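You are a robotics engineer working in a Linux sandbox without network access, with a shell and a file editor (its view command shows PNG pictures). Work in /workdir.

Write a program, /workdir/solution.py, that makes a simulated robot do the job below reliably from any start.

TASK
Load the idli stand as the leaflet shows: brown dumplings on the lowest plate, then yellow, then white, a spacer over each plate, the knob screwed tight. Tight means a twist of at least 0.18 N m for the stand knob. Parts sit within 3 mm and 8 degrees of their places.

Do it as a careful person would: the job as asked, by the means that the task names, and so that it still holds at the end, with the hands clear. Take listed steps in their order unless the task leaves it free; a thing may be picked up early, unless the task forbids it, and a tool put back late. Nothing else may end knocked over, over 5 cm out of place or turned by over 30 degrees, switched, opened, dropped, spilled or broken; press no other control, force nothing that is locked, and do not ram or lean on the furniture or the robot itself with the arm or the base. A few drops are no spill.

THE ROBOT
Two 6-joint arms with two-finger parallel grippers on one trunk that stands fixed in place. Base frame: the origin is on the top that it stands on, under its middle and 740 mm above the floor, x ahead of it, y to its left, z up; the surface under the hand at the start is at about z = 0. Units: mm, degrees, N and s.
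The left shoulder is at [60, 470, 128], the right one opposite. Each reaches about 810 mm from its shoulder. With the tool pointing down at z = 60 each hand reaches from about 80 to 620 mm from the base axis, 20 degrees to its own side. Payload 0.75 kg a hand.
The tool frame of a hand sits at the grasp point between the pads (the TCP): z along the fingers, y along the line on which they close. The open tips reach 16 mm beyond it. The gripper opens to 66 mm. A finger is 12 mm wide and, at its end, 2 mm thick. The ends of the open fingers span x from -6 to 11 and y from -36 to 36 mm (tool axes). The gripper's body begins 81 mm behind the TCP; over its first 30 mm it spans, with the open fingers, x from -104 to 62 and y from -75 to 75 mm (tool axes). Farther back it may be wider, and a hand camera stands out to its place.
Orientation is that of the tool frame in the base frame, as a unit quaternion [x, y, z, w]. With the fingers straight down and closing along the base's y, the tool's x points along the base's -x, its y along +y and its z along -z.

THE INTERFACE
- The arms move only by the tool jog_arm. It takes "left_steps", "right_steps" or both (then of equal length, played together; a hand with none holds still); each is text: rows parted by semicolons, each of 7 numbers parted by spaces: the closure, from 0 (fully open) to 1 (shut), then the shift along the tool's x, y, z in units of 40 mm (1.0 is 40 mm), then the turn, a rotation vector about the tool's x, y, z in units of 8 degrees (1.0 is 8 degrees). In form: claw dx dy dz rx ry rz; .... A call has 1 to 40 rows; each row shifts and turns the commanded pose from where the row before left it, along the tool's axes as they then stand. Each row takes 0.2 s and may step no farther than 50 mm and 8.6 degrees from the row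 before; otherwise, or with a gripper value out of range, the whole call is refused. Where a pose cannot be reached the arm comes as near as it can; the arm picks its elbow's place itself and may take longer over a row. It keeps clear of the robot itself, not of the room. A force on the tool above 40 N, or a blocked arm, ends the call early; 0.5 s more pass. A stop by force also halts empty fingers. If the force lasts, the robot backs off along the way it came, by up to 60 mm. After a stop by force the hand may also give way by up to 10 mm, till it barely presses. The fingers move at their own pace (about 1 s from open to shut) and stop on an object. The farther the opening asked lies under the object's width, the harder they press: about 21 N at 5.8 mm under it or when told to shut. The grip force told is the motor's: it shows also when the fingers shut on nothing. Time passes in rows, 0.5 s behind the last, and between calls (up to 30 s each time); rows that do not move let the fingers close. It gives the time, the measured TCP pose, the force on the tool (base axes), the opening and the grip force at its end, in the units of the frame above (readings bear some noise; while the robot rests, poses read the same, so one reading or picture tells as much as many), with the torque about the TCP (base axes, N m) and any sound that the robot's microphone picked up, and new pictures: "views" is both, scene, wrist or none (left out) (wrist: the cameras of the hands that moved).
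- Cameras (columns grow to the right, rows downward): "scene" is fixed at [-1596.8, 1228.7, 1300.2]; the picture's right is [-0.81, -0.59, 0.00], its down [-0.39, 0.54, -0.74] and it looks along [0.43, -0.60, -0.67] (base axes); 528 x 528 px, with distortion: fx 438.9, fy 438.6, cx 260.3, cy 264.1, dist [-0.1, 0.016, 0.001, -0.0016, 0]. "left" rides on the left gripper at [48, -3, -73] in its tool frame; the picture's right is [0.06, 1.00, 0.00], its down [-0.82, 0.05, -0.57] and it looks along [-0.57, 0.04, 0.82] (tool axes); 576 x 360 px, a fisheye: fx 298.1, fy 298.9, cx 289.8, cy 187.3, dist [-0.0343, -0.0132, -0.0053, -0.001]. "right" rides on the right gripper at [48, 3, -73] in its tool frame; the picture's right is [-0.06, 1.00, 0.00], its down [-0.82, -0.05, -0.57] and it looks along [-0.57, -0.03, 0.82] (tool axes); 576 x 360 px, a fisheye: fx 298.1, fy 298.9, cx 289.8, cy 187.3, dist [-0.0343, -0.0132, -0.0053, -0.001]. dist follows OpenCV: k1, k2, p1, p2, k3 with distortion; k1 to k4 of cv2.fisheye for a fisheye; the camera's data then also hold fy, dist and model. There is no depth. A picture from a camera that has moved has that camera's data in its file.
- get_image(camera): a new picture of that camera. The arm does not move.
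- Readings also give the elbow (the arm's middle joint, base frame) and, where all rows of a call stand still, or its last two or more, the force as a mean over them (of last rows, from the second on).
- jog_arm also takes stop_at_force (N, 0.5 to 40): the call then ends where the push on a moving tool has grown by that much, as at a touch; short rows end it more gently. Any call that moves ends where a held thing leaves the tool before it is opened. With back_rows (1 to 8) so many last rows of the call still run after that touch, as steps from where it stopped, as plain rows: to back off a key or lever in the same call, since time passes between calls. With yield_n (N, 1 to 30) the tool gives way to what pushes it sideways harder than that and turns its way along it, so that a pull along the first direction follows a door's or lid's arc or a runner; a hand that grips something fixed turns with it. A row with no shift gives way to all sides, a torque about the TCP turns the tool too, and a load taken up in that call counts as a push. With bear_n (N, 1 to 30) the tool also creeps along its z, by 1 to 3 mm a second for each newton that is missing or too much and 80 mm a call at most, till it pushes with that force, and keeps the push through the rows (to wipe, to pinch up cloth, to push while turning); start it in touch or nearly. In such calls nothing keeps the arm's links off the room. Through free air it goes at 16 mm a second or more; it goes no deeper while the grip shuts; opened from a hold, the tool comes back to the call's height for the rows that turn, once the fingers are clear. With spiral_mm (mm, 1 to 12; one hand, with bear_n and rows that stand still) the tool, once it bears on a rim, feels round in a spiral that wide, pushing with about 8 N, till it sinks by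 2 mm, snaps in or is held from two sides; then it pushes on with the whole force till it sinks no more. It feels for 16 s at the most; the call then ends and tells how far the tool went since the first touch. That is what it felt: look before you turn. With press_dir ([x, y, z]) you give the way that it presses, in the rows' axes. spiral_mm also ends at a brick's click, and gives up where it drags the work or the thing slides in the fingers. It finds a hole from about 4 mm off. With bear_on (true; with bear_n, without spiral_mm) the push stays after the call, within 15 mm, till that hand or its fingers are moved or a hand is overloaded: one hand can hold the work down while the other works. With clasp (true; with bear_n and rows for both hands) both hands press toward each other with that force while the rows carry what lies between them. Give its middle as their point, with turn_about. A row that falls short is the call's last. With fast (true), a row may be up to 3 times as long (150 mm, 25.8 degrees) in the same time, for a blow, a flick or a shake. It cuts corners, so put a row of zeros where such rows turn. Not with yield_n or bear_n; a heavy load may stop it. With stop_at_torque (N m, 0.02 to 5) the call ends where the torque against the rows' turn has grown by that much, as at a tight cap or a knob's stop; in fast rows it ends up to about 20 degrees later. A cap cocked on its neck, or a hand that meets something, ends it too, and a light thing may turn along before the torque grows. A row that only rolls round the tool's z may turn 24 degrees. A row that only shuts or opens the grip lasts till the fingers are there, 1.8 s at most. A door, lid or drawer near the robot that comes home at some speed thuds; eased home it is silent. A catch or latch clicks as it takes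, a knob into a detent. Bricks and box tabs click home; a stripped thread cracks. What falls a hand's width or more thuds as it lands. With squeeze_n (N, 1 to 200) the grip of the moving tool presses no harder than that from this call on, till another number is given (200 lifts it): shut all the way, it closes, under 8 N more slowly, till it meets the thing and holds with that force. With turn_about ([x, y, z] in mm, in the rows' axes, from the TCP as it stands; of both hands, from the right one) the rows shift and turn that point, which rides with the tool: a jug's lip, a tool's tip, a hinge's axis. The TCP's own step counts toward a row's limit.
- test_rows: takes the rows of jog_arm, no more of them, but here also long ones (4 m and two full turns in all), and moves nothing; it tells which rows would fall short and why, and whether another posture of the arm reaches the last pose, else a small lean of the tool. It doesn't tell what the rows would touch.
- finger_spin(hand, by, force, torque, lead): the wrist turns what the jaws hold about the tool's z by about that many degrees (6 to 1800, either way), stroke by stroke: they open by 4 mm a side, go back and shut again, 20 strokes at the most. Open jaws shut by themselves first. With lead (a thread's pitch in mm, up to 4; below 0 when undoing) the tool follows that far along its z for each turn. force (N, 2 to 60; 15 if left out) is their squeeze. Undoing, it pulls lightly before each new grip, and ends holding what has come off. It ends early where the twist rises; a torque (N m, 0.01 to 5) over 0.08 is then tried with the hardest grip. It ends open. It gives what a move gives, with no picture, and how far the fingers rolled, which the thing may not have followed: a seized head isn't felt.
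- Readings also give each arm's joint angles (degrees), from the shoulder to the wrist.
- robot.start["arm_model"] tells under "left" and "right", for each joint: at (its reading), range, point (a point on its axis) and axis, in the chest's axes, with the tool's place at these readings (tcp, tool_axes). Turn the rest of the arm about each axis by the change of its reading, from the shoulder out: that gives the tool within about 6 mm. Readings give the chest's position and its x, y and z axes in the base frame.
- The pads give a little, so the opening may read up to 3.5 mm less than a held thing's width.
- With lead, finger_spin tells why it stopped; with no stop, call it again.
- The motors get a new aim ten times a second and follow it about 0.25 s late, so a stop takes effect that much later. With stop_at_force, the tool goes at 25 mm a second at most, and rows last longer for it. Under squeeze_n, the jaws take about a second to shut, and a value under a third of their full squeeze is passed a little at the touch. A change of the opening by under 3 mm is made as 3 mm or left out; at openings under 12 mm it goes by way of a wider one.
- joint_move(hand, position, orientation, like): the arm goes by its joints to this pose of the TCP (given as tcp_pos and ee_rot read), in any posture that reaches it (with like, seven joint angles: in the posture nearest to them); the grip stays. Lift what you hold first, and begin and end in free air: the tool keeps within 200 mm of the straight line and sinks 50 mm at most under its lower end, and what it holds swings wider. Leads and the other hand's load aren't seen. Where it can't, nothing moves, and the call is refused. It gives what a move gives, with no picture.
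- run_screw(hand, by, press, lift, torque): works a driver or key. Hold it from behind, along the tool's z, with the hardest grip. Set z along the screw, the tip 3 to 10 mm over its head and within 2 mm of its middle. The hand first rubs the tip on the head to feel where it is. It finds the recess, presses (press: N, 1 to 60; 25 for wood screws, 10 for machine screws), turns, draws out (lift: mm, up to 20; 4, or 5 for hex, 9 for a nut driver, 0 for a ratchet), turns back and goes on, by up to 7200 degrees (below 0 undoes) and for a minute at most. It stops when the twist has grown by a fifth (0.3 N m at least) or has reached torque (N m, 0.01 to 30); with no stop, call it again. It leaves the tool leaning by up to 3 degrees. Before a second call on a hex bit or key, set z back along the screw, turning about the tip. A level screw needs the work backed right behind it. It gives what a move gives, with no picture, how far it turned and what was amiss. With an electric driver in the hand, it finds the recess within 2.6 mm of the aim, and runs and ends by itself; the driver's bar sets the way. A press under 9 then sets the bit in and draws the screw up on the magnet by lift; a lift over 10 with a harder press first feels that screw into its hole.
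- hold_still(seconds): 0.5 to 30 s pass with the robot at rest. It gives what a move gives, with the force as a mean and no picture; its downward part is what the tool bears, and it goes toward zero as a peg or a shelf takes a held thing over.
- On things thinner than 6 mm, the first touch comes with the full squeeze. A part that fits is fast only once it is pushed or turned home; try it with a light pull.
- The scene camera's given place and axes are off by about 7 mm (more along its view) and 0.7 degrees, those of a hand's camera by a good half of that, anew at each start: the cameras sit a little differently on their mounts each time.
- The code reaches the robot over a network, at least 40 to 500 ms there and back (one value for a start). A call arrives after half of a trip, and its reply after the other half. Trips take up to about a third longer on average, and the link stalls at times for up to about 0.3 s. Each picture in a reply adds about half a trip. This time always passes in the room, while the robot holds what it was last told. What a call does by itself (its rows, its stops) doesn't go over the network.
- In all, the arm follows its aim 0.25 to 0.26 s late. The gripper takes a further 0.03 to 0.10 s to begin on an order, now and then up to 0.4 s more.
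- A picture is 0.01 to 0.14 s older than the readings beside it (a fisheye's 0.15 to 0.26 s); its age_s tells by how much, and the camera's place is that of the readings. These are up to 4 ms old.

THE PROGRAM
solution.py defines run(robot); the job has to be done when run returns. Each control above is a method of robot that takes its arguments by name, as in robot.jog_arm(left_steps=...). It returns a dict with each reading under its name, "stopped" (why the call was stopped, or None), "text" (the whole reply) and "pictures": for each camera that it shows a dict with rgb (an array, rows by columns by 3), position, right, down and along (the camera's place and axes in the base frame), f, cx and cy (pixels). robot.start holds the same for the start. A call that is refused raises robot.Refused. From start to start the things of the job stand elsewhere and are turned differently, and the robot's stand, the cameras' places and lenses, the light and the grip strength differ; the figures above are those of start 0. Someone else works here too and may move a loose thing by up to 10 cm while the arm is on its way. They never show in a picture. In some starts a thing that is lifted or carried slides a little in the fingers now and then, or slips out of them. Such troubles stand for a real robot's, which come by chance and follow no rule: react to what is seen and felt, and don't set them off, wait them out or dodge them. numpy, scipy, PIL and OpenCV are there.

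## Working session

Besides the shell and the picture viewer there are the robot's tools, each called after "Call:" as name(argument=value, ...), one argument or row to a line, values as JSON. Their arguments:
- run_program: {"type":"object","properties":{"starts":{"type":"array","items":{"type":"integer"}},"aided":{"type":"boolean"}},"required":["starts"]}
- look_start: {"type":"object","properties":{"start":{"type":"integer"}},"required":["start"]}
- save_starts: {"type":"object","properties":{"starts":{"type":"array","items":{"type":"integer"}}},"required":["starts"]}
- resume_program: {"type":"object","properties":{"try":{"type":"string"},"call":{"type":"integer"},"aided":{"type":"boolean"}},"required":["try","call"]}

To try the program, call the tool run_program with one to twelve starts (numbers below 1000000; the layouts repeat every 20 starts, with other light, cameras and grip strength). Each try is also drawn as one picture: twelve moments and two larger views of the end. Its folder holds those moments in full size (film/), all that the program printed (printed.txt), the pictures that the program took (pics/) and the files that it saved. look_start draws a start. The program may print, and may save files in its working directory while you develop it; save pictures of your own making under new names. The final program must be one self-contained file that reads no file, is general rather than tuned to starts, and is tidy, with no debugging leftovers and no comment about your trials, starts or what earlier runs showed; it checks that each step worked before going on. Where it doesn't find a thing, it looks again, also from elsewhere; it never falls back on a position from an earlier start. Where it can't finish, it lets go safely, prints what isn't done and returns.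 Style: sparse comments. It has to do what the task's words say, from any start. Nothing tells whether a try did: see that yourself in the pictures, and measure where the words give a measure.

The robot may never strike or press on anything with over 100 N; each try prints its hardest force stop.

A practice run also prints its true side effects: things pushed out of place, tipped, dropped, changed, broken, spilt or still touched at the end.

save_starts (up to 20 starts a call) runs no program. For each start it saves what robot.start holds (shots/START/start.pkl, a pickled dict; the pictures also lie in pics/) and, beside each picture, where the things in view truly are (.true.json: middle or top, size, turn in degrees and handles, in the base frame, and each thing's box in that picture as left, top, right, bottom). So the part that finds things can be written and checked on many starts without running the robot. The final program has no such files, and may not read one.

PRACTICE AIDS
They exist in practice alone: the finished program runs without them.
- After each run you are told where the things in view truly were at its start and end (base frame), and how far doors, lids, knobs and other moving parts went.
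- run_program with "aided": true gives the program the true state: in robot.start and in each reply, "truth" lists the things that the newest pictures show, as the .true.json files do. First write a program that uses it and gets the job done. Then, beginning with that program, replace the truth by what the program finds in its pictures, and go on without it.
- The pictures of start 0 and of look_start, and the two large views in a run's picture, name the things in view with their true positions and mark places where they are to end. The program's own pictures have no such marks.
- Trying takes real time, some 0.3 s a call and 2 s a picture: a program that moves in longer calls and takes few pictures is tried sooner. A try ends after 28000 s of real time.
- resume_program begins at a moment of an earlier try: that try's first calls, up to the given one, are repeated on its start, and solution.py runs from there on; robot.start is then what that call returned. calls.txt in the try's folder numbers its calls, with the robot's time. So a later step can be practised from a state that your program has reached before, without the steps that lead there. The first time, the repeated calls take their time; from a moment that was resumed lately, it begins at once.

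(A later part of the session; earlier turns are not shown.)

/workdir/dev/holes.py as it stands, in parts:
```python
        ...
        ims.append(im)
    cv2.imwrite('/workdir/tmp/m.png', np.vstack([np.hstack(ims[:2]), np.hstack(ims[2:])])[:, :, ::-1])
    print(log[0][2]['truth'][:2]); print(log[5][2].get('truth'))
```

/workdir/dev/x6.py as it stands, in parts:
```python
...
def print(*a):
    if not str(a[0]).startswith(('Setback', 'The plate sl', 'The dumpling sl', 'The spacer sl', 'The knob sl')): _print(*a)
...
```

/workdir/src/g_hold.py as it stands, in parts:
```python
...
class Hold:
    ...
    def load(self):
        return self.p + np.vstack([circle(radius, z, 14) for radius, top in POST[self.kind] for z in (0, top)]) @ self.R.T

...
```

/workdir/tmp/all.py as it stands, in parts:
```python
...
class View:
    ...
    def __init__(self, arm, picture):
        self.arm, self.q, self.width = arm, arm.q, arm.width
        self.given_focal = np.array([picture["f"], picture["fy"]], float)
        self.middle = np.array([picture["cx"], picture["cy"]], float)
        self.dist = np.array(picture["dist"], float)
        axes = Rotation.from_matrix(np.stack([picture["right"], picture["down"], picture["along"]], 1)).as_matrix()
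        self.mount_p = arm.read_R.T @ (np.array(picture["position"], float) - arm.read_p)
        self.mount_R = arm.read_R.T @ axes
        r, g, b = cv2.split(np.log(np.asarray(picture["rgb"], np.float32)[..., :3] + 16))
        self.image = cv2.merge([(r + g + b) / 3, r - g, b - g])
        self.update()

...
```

```bash
cd /workdir && cat dev/lib.py; cat dev/rec.py; cat dev/x3.py; cat dev/x6.py
```

```text
import sys, glob, pickle, os
import numpy as np, cv2
np.set_printoptions(precision=2, suppress=True, linewidth=170)
_src = ''.join(open(f).read() for f in sorted(glob.glob('/workdir/src/*.py')))
open('/workdir/tmp/all.py', 'w').write(_src)
def dbg(*a): pass
tr = seated = lambda *a: ''
exec(compile(_src, '/workdir/tmp/all.py', 'exec'))
class FakeRobot:
    def __init__(s, start): s.start = start
def replay(run, cals=None):
    """-> arms, [(call index, View, truth)]"""
    log = pickle.load(open(f'/workdir/runs/{run}/log.pkl', 'rb'))
    arms = {n: Arm(FakeRobot(log[0][2]), n) for n in ('left', 'right')}; out = []; truth = None
    if cals:
        for n in arms: arms[n].errors = cals[n].copy()
    for i, (n, kw, d) in enumerate(log):
        truth = d.get('truth') or truth
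        if 'left_tcp_pos' in d:
            for a in arms.values(): a.note(d)
        for c, p in (d.get('pictures') or {}).items():
            if c != 'scene' and n != 'start':
                v = View(arms[c], p); v.rgb = p['rgb']; v.call = i; v.truth = truth; v.pic = p; out.append(v)
    return arms, out, log
def crop(v, P, half, scale, draw=()):
    c = np.round(v.project(P)).astype(int) if len(P) == 3 else np.array(P, int)
    M = np.array([[scale, 0, (half - c[0] + .5) * scale - .5], [0, scale, (half - c[1] + .5) * scale - .5]], float)
    im = cv2.warpAffine(v.rgb, M, (int(2 * half * scale),) * 2, flags=cv2.INTER_CUBIC)
    for k, pts in enumerate(draw):
        pts = np.atleast_2d(pts); uv = v.project(pts) if pts.shape[1] == 3 else pts
        for u in uv @ M[:, :2].T + M[:, 2]: cv2.circle(im, (int(u[0] * 8), int(u[1] * 8)), 8, [(255, 0, 0), (0, 255, 255), (255, 0, 255), (0, 0, 255)][k % 4], -1, cv2.LINE_AA, 3)
    return im
def mont(ims, cols, name='m', scale=1):
    ims = list(ims)
    while len(ims) % cols: ims.append(np.zeros_like(ims[0]))
    im = np.vstack([np.hstack(ims[i:i + cols]) for i in range(0, len(ims), cols)])
    if scale != 1: im = cv2.resize(im, None, fx=scale, fy=scale, interpolation=cv2.INTER_AREA)
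    cv2.imwrite(f'/workdir/tmp/{name}.png', im[:, :, ::-1])
def circ(c, r, n=24):
    a = np.linspace(0, 2 * np.pi, n, endpoint=False); return np.array(c, float) + r * np.c_[np.cos(a), np.sin(a), 0 * a]
import json
def truth0(start):
    out={}
    for f in glob.glob(f'/workdir/shots/{start%20}/pics/*.true.json'):
        d=json.load(open(f))
        for t in (d if isinstance(d,list) else d.get('things',d)): out[(t['name'],tuple(t['centre']))]=t
    return list(out.values())
import pickle as _pickle, time as _time, traceback as _tb
class Rec:
    def __init__(s, robot):
        s.r = robot; s.start = robot.start; s.Refused = robot.Refused; s.log = [('start', {}, robot.start)]; s.t = 0; s.base = 0; s.truth = robot.start.get('truth')
    def __getattr__(s, n):
        f = getattr(s.r, n)
        def g(**kw):
            d = f(**kw); s.log.append((n, kw, d)); s.t = d.get('t', s.t); s.truth = d.get('truth') or s.truth; return d
        return g
    def save(s): _pickle.dump(s.log, open('log.pkl', 'wb'))
_out = []
def dbg(*a):
    line = ' '.join(np.array2string(np.asarray(x), precision=2, suppress_small=True, max_line_width=200) if isinstance(x, np.ndarray) else ('%.2f' % x if isinstance(x, float) else str(x)) for x in a)
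    _out.append('%3d %6.1f %s' % (len(REC.log) - 1, REC.t, line) if REC else line)
REC = None
def dev_run(robot, fn):
    global REC
    REC = Rec(robot)
    try: fn(REC)
    except Exception: dbg(_tb.format_exc()); print(_tb.format_exc()[-600:])
    finally:
        REC.save(); open('dbg.txt', 'w').write('\n'.join(_out) + '\n')
_MID = {'stand': 92, 'plate': 14, 'spacer': 11, 'knob': 11.5, 'dumpling': 18.7}
_G = [1 + 0j, 0j]
def _kind(t): return next((k for k in ('knob', 'stand', 'plate', 'spacer', 'dumpling') if k in t['name']), None)
def _mine(t):
    c = _G[0] * complex(*t['centre'][:2]) + _G[1]; return np.array([c.real, c.imag, t['centre'][2]])
def gauge(job):
    things = job.loose + job.stack
    REC.log[0][2]['errors'] = {'left': job.left.errors, 'right': job.right.errors}
    first = {}
    for n, kw, d in REC.log:
        for t in d.get('truth') or []: first[(t['name'], tuple(t['centre']))] = t
    A = []
    for th in things:
        T = [t for t in first.values() if _kind(t) == th.kind]
        if T:
            t = min(T, key=lambda t: norm(np.array(t['centre'][:2]) - th.p[:2]))
            if norm(np.array(t['centre'][:2]) - th.p[:2]) < 14: A.append((complex(*t['centre'][:2]), complex(*th.p[:2])))
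    if len(A) > 3:
        A = np.array(A); _G[:] = np.linalg.lstsq(np.c_[A[:, 0], np.ones(len(A))], A[:, 1], rcond=None)[0]
    dbg('survey', {k: sum(t.kind == k for t in things) for k in _MID}, 'matched', len(A), 'cast', job.cast)
def tr(thing):
    T = [t for t in REC.truth or [] if _kind(t) == thing.kind]
    c = thing.at([0, 0, _MID[thing.kind]])
    if not T: return 'T?'
    t = min(T, key=lambda t: norm(_mine(t) - c)); e = _mine(t) - c
    yaw = ' y%.0f' % wrap(t['yaw'] + 90 - thing.yaw + np.degrees(np.angle(_G[0])), 120) if thing.kind == 'plate' else ''
    return 'T(%.1f %.1f %.1f%s t%d)' % (*e, yaw, t['tilt']) if norm(e) < 130 else 'T?'
def seated(d, plate):
    try:
        T = REC.truth
        D = min((t for t in T if 'dumpl' in t['name']), key=lambda t: norm(np.array(t['centre']) - d.p - [0, 0, 19]))
        P = min((t for t in T if 'plate' in t['name']), key=lambda t: norm(np.array(t['centre']) - plate.p - [0, 0, 14]))
        W = np.array(P['centre']) + WELLS @ turn(2, np.radians(P['yaw'] + 90)).T
        e = min((np.array(D['centre']) - w for w in W), key=norm)
        return '%s off %.1f %.1f z %d tilt %d' % (D['name'][:5], e[0], e[1], D['centre'][2], D['tilt'])
    except Exception: return '?'
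_snaps = {}
def _plain(t): return t and dict(vars(t))
def _thing(d):
    if not d: return None
    t = Thing(d['kind'], d['p']); vars(t).update(d); return t
def snap(job):
    if job.left.hold or job.right.hold or not job.places: return
    state = {k: v for k, v in vars(job).items() if k not in ('robot', 'left', 'right', 'views', 'loose', 'stack', 'places', 'dismissed')}
    _snaps[len(REC.log) - 1 + REC.base] = _pickle.dumps(dict(state=state, G=list(_G), loose=[_plain(t) for t in job.loose], stack=[_plain(t) for t in job.stack], places=[_plain(t) for t in job.places],
        arms={a.side: {k: getattr(a, k) for k in ('errors', 'closure', 'command', 'goal', 'way')} for a in (job.left, job.right)}))
    dbg('SNAP', len(REC.log) - 1 + REC.base, len(job.stack))
    _pickle.dump(_snaps, open('snaps.pkl', 'wb'))
def restore(robot, blob, base):
    import base64
    s = _pickle.loads(base64.b64decode(blob)); job = Job(robot); vars(job).update(s['state']); _G[:] = s['G']; REC.base = base
    job.loose, job.stack, job.places = ([_thing(d) for d in s[k]] for k in ('loose', 'stack', 'places'))
    for a in (job.left, job.right): vars(a).update(s['arms'][a.side])
    REC.log[0][2]['errors'] = {'left': job.left.errors, 'right': job.right.errors}
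    return job

def knobs():
    if not REC.truth: return ""
    d = REC.r.get_image(camera='scene'); REC.log.append(('get_image', {}, {'truth': d.get('truth')}))
    return [(t['name'][5:10], t['centre'], t['yaw'], t['tilt']) for t in d.get('truth') or [] if 'stand' in t['name'] or 'plate' in t['name'] and t['centre'][2] > 120] if REC.truth else ''
_run = run
def run(robot): dev_run(robot, _run)
_send = Arm.send
INJ = dict(hold=None, rows=0, count={}, plan={}, due=None)
def _inject(self, commands, **options):
    hold = self.hold
    if hold and self.closure == 1 and not options and hold.kind != 'stand':
        if INJ['hold'] is not hold:
            n = INJ['count'][hold.kind] = INJ['count'].get(hold.kind, 0) + 1
            INJ.update(hold=hold, rows=0, due=INJ['plan'].get((hold.kind, n)))
        if INJ['due'] is not None and len(commands) > 3:
            k = max(INJ['due'] - INJ['rows'], 1)
            INJ['rows'] += len(commands)
            if k <= min(len(commands), 36):
                k = min(k, len(commands) - 2); INJ['due'] = None
                steps = self.steps(np.vstack([self.command, commands[:k + 2]]))
                o = 1 - (self.width + 9) / 66.1
                rows = [(1 if i < k else o, *s) for i, s in enumerate(steps)] + [(o,) + (0,) * 6] * 2 + [(1,) + (0,) * 6]
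                self.note(self.robot.jog_arm(**{self.side + '_steps': '; '.join(' '.join('%.5f' % v for v in r) for r in rows)}))
                self.note(self.robot.hold_still(seconds=0.5)); self.restart()
                dbg('INJECT', hold.kind, hold.thing().p)
                raise Trouble('injected drop')
    return _send(self, commands, **options)
Arm.send = _inject
def _plan(robot):
    dice = np.random.default_rng(int(abs(sum(robot.start['left_ft_force'][:2]) * 100)) + int(abs(robot.start['right_tcp_pos'][0] * 10)) + SALT)
    for kind, most in (('plate', 3), ('dumpling', 5), ('dumpling', 11), ('spacer', 3), ('knob', 1)):
        INJ['plan'][(kind, int(dice.integers(1, most + 1)))] = int(dice.integers(4, 30))
    dbg('PLAN', INJ['plan'])
SALT = 1
_run = run
_print = print
def print(*a):
    if not str(a[0]).startswith(('Setback', 'The plate sl', 'The dumpling sl', 'The spacer sl', 'The knob sl')): _print(*a)
def run(robot): dev_run(robot, lambda r: (_plan(r), _run(r)))
```

```bash
cd /workdir && cat > dev/pm.py <<'E'
import sys,glob,cv2,numpy as np,json,os
run=sys.argv[1]; lo,hi=int(sys.argv[2]),int(sys.argv[3]); cam=sys.argv[4] if len(sys.argv)>4 else ''
fs=[f for f in sorted(glob.glob(f'/workdir/runs/{run}/pics/*{cam}.png')) if lo<=int(os.path.basename(f).split('_')[0])<=hi]
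ims=[]
for f in fs:
    im=cv2.imread(f); j=json.load(open(f[:-4]+'.json'))
    cv2.putText(im,os.path.basename(f)[:-4]+' '+str([int(v) for v in j['position']]),(5,20),0,0.6,(0,255,255),2); ims.append(im)
cols=2 if len(ims)<=4 else 3 if len(ims)<=12 else 4
while len(ims)%cols: ims.append(np.zeros_like(ims[0]))
im=np.vstack([np.hstack(ims[i:i+cols]) for i in range(0,len(ims),cols)])
s=min(1,1500/im.shape[1]); cv2.imwrite('/workdir/tmp/m.png',cv2.resize(im,None,fx=s,fy=s,interpolation=cv2.INTER_AREA)); print(len(fs))
E
ls runs/045_start303/pics | grep png | tr '\n' ' ' | cut -c1-3000; echo; sed -n '560,700p' runs/045_start303/calls.txt | awk '{printf "%s:%s:%s ", $1,$2,substr($4,1,1)}'; python3 dev/pm.py 045_start303 709 818 right
```

```text
000_left.png 000_right.png 000_scene.png 006_left.png 010_left.png 014_left.png 017_left.png 021_left.png 026_left.png 030_left.png 034_left.png 039_right.png 043_right.png 047_right.png 051_right.png 055_right.png 059_right.png 063_right.png 066_right.png 071_right.png 076_right.png 095_right.png 101_left.png 103_right.png 108_left.png 114_left.png 119_left.png 121_right.png 133_left.png 136_left.png 146_right.png 148_left.png 152_right.png 159_right.png 166_right.png 173_right.png 179_right.png 187_right.png 193_right.png 202_right.png 218_right.png 225_right.png 231_right.png 236_right.png 243_right.png 249_right.png 251_left.png 256_right.png 264_right.png 268_right.png 270_left.png 281_right.png 286_left.png 288_right.png 293_left.png 299_left.png 303_left.png 305_right.png 317_left.png 320_left.png 329_right.png 331_left.png 335_right.png 343_right.png 348_right.png 359_right.png 370_right.png 376_right.png 383_right.png 387_right.png 393_right.png 406_right.png 410_right.png 419_right.png 423_right.png 429_right.png 440_right.png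 444_right.png 446_left.png 450_right.png 457_right.png 462_right.png 464_left.png 475_right.png 480_left.png 482_right.png 487_left.png 492_left.png 496_left.png 498_right.png 503_left.png 506_left.png 514_right.png 516_left.png 521_right.png 526_right.png 531_right.png 541_right.png 546_right.png 552_right.png 556_right.png 562_right.png 568_right.png 574_right.png 578_right.png 583_right.png 587_right.png 589_left.png 594_right.png 600_right.png 604_right.png 606_left.png 617_right.png 621_right.png 623_left.png 628_right.png 637_left.png 641_right.png 644_right.png 647_right.png 650_right.png 653_right.png 657_right.png 660_right.png 663_right.png 665_left.png 669_right.png 676_right.png 680_right.png 682_left.png 691_right.png 694_left.png 700_right.png 702_left.png 709_right.png 711_left.png 722_right.png 724_left.png 737_right.png 739_left.png 745_right.png 747_left.png 756_right.png 758_left.png 769_right.png 771_left.png 785_right.png 789_right.png 794_left.png 798_right.png 801_right.png 804_right.png 807_right.png 810_right.png 814_right.png 817_right.png 821_left.png 825_left.png 829_left.png 833_left.png 837_left.png 841_left.png 846_left.png 850_left.png 854_left.png 858_left.png 862_left.png 866_left.png 870_left.png 874_left.png 878_left.png 

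560:994.1:g 561:996.8:j 562:998.5:j 563:1000.1:h 564:1000.5:g 565:1002.4:h 566:1002.8:g 567:1004.5:j 568:1010.5:j 569:1012.0:h 570:1012.4:g 571:1015.0:j 572:1016.1:j 573:1017.9:j 574:1019.7:j 575:1021.6:h 576:1025.4:j 577:1027.3:h 578:1028.8:h 579:1029.2:g 580:1032.1:j 581:1033.9:j 582:1035.4:h 583:1036.0:g 584:1039.2:j 585:1040.7:h 586:1041.2:g 587:1045.6:j 588:1047.1:h 589:1047.5:g 590:1053.2:j 591:1054.7:h 592:1055.1:g 593:1058.3:j 594:1059.8:h 595:1060.2:g 596:1063.5:j 597:1065.0:h 598:1065.5:g 599:1069.9:j 600:1071.3:h 601:1071.8:g 602:1076.8:j 603:1078.3:h 604:1078.8:g 605:1080.6:h 606:1081.0:g 607:1082.8:j 608:1086.0:j 609:1087.5:h 610:1087.9:g 611:1090.6:j 612:1091.8:j 613:1093.0:j 614:1094.6:j 615:1096.5:j 616:1098.1:h 617:1098.6:g 618:1102.2:j 619:1104.7:j 620:1106.1:h 621:1106.6:g 622:1108.4:h 623:1108.8:g 624:1110.9:j 625:1112.2:j 626:1113.3:j 627:1114.5:j 628:1115.6:j 629:1117.6:j 630:1119.5:j 631:1121.0:h 632:1121.4:g 633:1123.1:h 634:1123.6:g 635:1125.5:j 636:1127.6:j 637:1129.1:j 638:1131.1:j 639:1132.5:h 640:1133.1:g 641:1134.9:h 642:1135.4:g 643:1137.3:j 644:1138.5:j 645:1140.5:j 646:1142.0:j 647:1144.0:j 648:1145.5:h 649:1145.9:g 650:1147.7:h 651:1148.2:g 652:1150.3:j 653:1151.5:j 654:1152.8:j 655:1154.0:j 656:1155.1:j 657:1156.3:j 658:1158.4:j 659:1159.9:j 660:1161.9:j 661:1163.3:h 662:1163.7:g 663:1165.5:h 664:1166.0:g 665:1167.8:j 666:1169.0:j 667:1170.2:j 668:1171.4:j 669:1172.7:j 670:1173.9:j 671:1175.2:j 672:1177.1:j 673:1178.7:j 674:1180.7:j 675:1182.1:h 676:1182.6:g 677:1184.4:h 678:1184.8:g 679:1186.7:j 680:1187.9:j 681:1189.9:j 682:1191.9:j 683:1193.4:h 684:1193.8:g 685:1195.6:h 686:1196.0:g 687:1197.9:j 688:1199.0:j 689:1200.2:j 690:1201.6:j 691:1202.8:j 692:1204.8:j 693:1206.7:j 694:1208.2:h 695:1208.6:g 696:1210.4:h 697:1210.8:g 698:1212.9:j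 699:1214.1:j 700:1215.3:j 15
```

View /workdir/tmp/m.png

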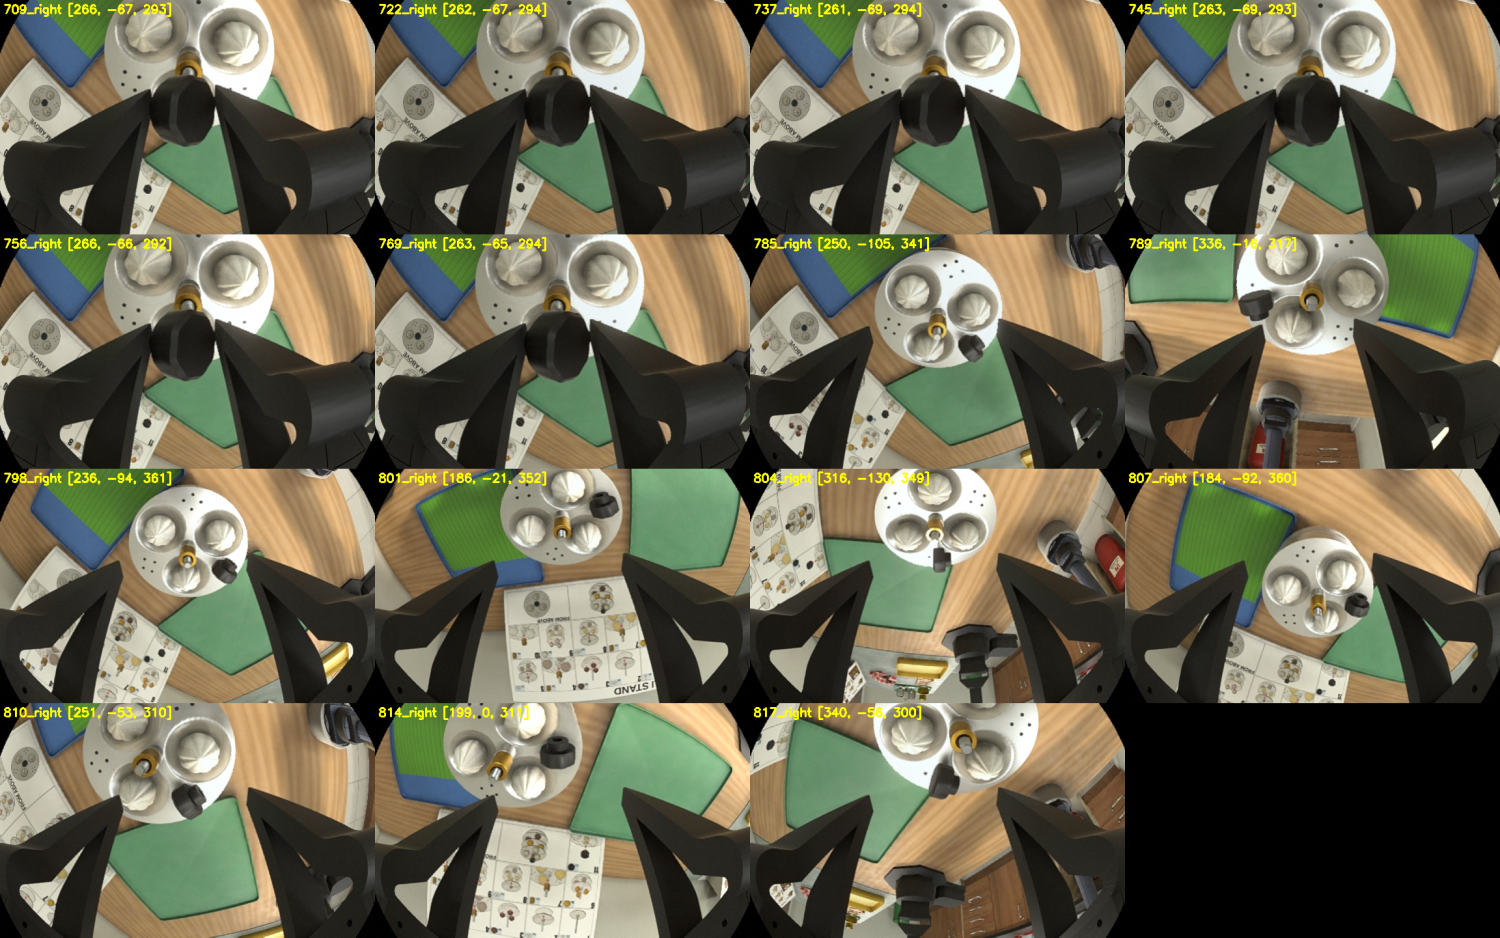

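```bash
cd /workdir && python3 dev/pm.py 045_start303 617 700 right
```

```text
16
```

View /workdir/tmp/m.png

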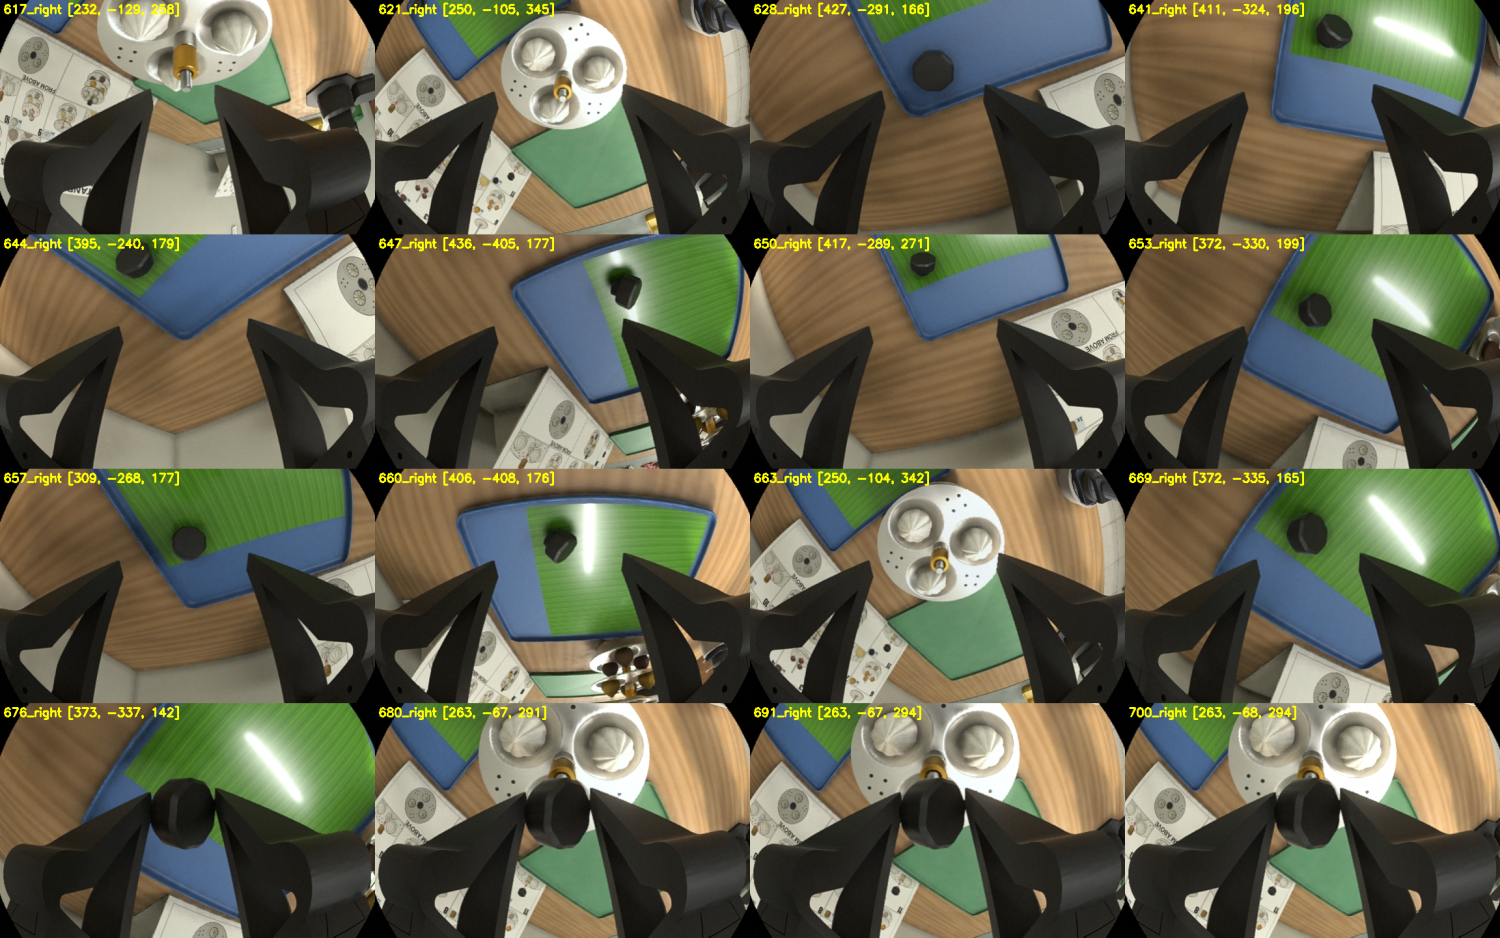

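```bash
cd /workdir && for s in 306 307; do ls runs/045_start$s/pics | grep png | tr '\n' ' ' | sed 's/.png//g; s/_right/r/g; s/_left/l/g' | cut -c1-3000; echo; done; python3 dev/pm.py 045_start306 140 260 right
```

```text
000l 000r 000_scene 006l 010l 013l 017l 021l 025l 028l 032l 037r 041r 045r 049r 052r 056r 060r 063r 067r 071r 075r 080r 083r 088r 103r 109l 111r 116l 123l 128l 130r 136l 139l 147r 149l 155r 173l 178r 181r 184r 188r 191r 194r 198r 201r 203l 207r 213r 221r 229r 238r 246r 252r 258r 263r 271r 276r 281r 286r 298r 303r 305l 313r 319r 321l 327r 334r 338r 340l 350r 355l 357r 362r 364l 371r 381l 383r 387l 394l 399l 401r 410l 413l 422r 424l 428r 433r 438r 446r 456r 463r 470r 474r 480r 490r 494r 501r 505r 512r 522r 526r 528l 532r 543r 547r 549l 553r 560r 564r 566l 575r 581l 583r 587l 593l 597l 599r 604l 608l 615r 617l 622r 627r 632r 639r 643r 646r 649r 657r 663r 667r 673r 682r 695r 699r 704r 709r 716r 726r 730r 732l 736r 747r 750r 752l 756r 762r 766r 768l 779r 781l 792r 796r 798l 802r 810r 814r 816l 831r 835r 921r 925r 964r 966l 971r 977r 982r 986r 988l 991r 

000l 000r 000_scene 006l 009l 013l 016l 020l 024l 027l 031l 036r 039r 043r 047r 050r 054r 059r 064r 068r 076l 078r 083l 090l 095l 097r 110l 114l 124r 126l 131r 137r 143r 149r 155r 163r 168r 175r 182r 187r 192r 200r 205r 207l 213r 219r 224r 226l 237r 243l 245r 250l 258l 263l 265r 273l 276l 286r 288l 292r 299r 304r 310r 315r 320r 325r 331r 344r 348r 355r 360r 369r 382r 386r 388l 392r 400r 404r 407l 415r 420l 422r 426l 433l 437l 439r 453l 455r 465l 468l 476r 478l 483r 490r 494r 499r 505r 514l 518r 522r 529r 533r 536r 539r 542r 546r 553r 557r 565r 575r 580r 587r 591r 597r 601r 603l 607r 616r 620r 622l 634r 638r 640l 644r 653r 657r 659l 672r 676r 764r 768r 806r 808l 812r 817r 822r 826r 828l 831r 

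18
```

View /workdir/tmp/m.png

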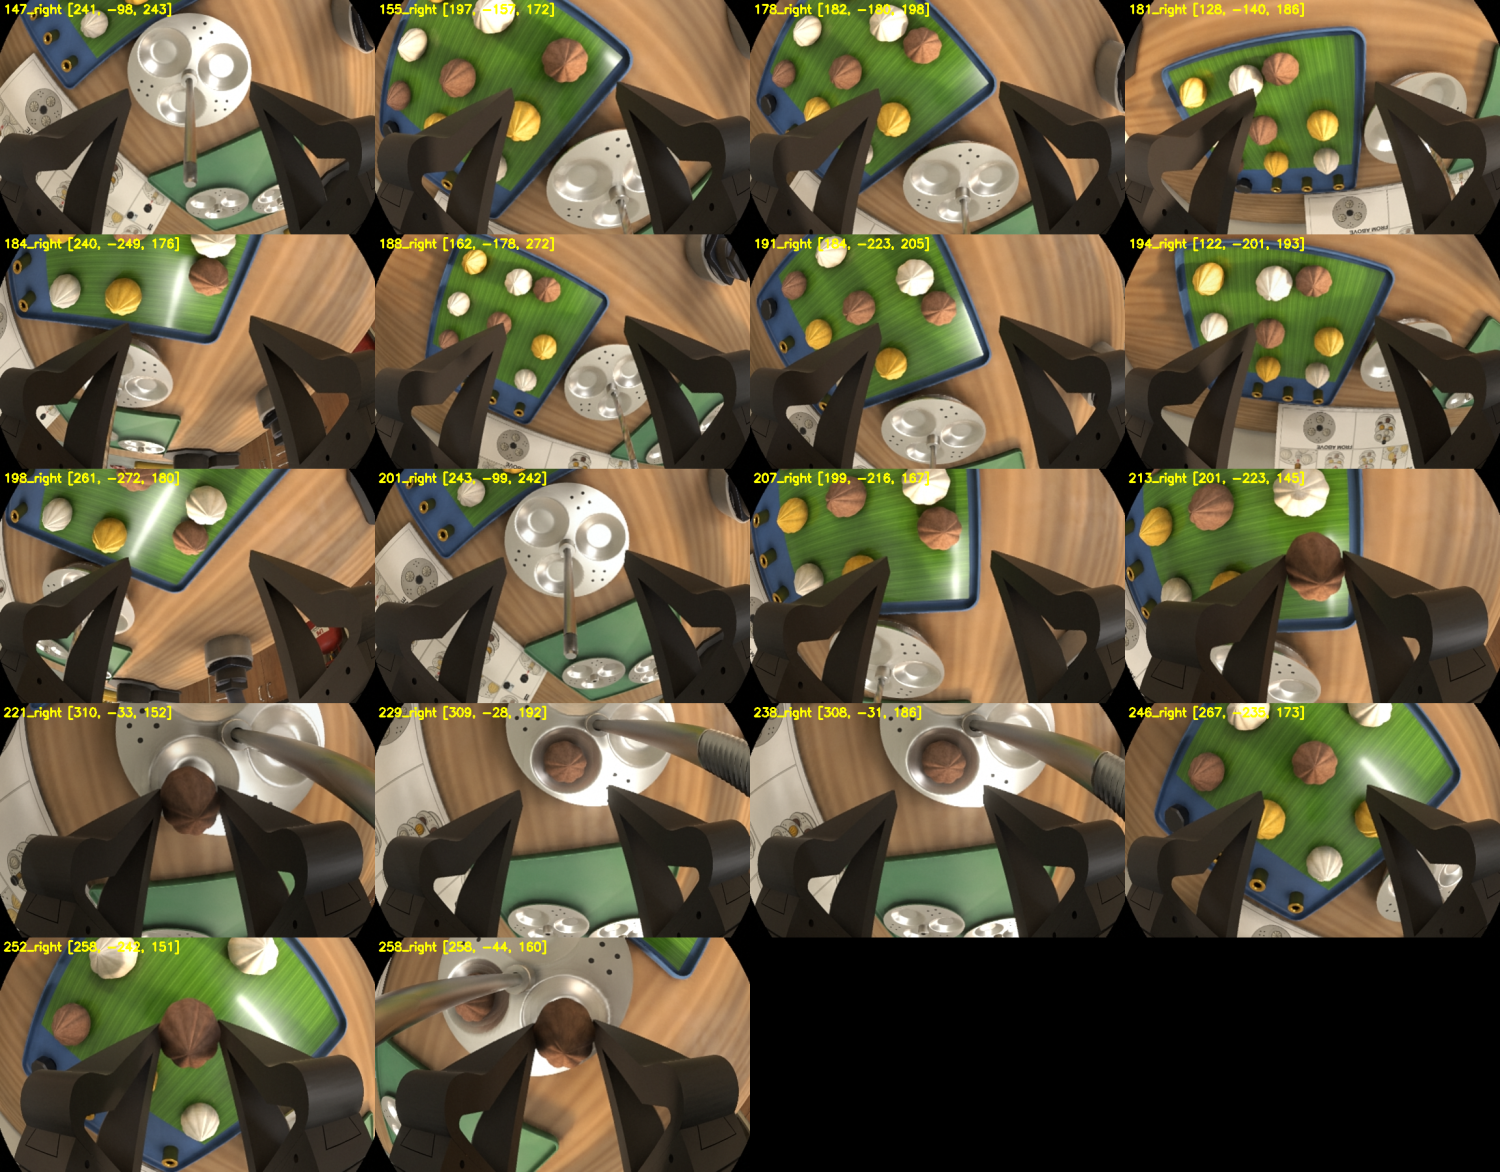

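```bash
cd /workdir && cat > dev/cm.py <<'E'
import sys,glob,os
run=sys.argv[1]; pic=int(sys.argv[2]); n=int(sys.argv[3])
calls=[l.split() for l in open(f'/workdir/runs/{run}/calls.txt')]
pics=[os.path.basename(f)[:-4] for f in sorted(glob.glob(f'/workdir/runs/{run}/pics/*.png')) if not os.path.basename(f).startswith('000')]
it=iter(pics); out=[]; at=None
for c in calls:
    tag=next(it) if c[3]=='get_image' else c[3][0]
    out.append(f'{c[0]}:{c[1]}:{tag}')
    if tag.startswith('%03d_'%pic): at=len(out)
print(' '.join(out[at-5:at+n]))
E
python3 dev/cm.py 045_start306 155 24; python3 dev/cm.py 045_start303 628 14; python3 dev/cm.py 045_start307 505 22;  python3 dev/pm.py 045_start307 499 553 right
```

```text
124:212.3:j 125:214.9:j 126:216.4:j 127:217.7:h 128:218.0:155_right 129:220.5:j 130:221.5:j 131:222.5:j 132:223.5:j 133:224.6:j 134:225.6:j 135:226.6:j 136:227.7:j 137:228.7:j 138:234.5:j 139:235.9:j 140:237.7:h 141:241.3:j 142:243.1:h 143:244.4:h 144:244.7:173_left 145:246.8:j 146:248.0:j 147:249.3:h 148:249.6:178_right 149:252.6:j 150:253.9:h 151:254.2:181_right 152:258.6:j
566:1002.8:623_left 567:1004.5:j 568:1010.5:j 569:1012.0:h 570:1012.4:628_right 571:1015.0:j 572:1016.1:j 573:1017.9:j 574:1019.7:j 575:1021.6:h 576:1025.4:j 577:1027.3:h 578:1028.8:h 579:1029.2:637_left 580:1032.1:j 581:1033.9:j 582:1035.4:h 583:1036.0:641_right 584:1039.2:j
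454:623.9:j 455:626.0:j 456:627.0:j 457:628.1:h 458:628.2:505_right 459:630.2:j 460:631.0:j 461:635.1:j 462:636.7:j 463:638.3:h 464:640.7:j 465:642.3:h 466:643.3:h 467:643.4:514_left 468:645.2:j 469:646.1:j 470:647.2:h 471:647.3:518_right 472:650.9:j 473:652.5:j 474:653.5:h 475:653.6:522_right 476:655.5:j 477:657.5:j 478:660.3:j 479:663.9:j 480:665.0:h
11
```

View /workdir/tmp/m.png

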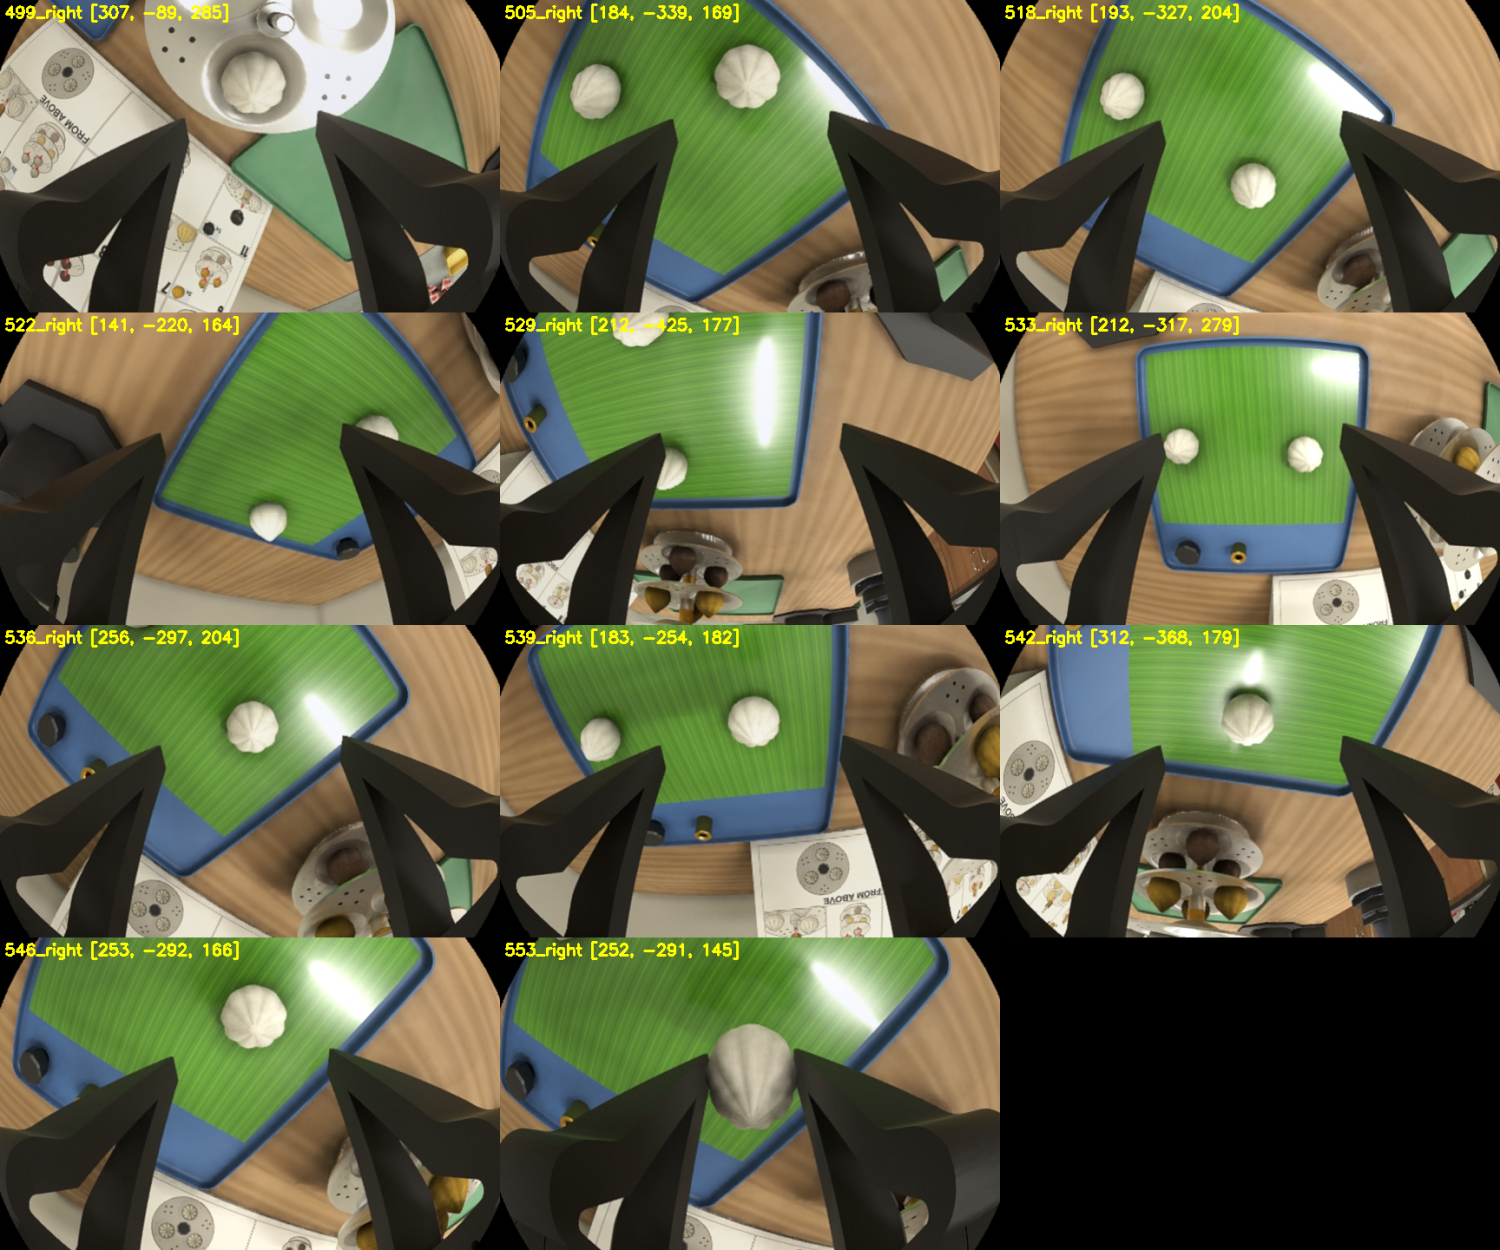

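Call:
save_starts(
  starts=[303,306],
)

```text
shots/303: start.pkl, pics/000_scene.true.json, pics/000_right.true.json, pics/000_left.true.json
shots/306: start.pkl, pics/000_scene.true.json, pics/000_right.true.json, pics/000_left.true.json
```

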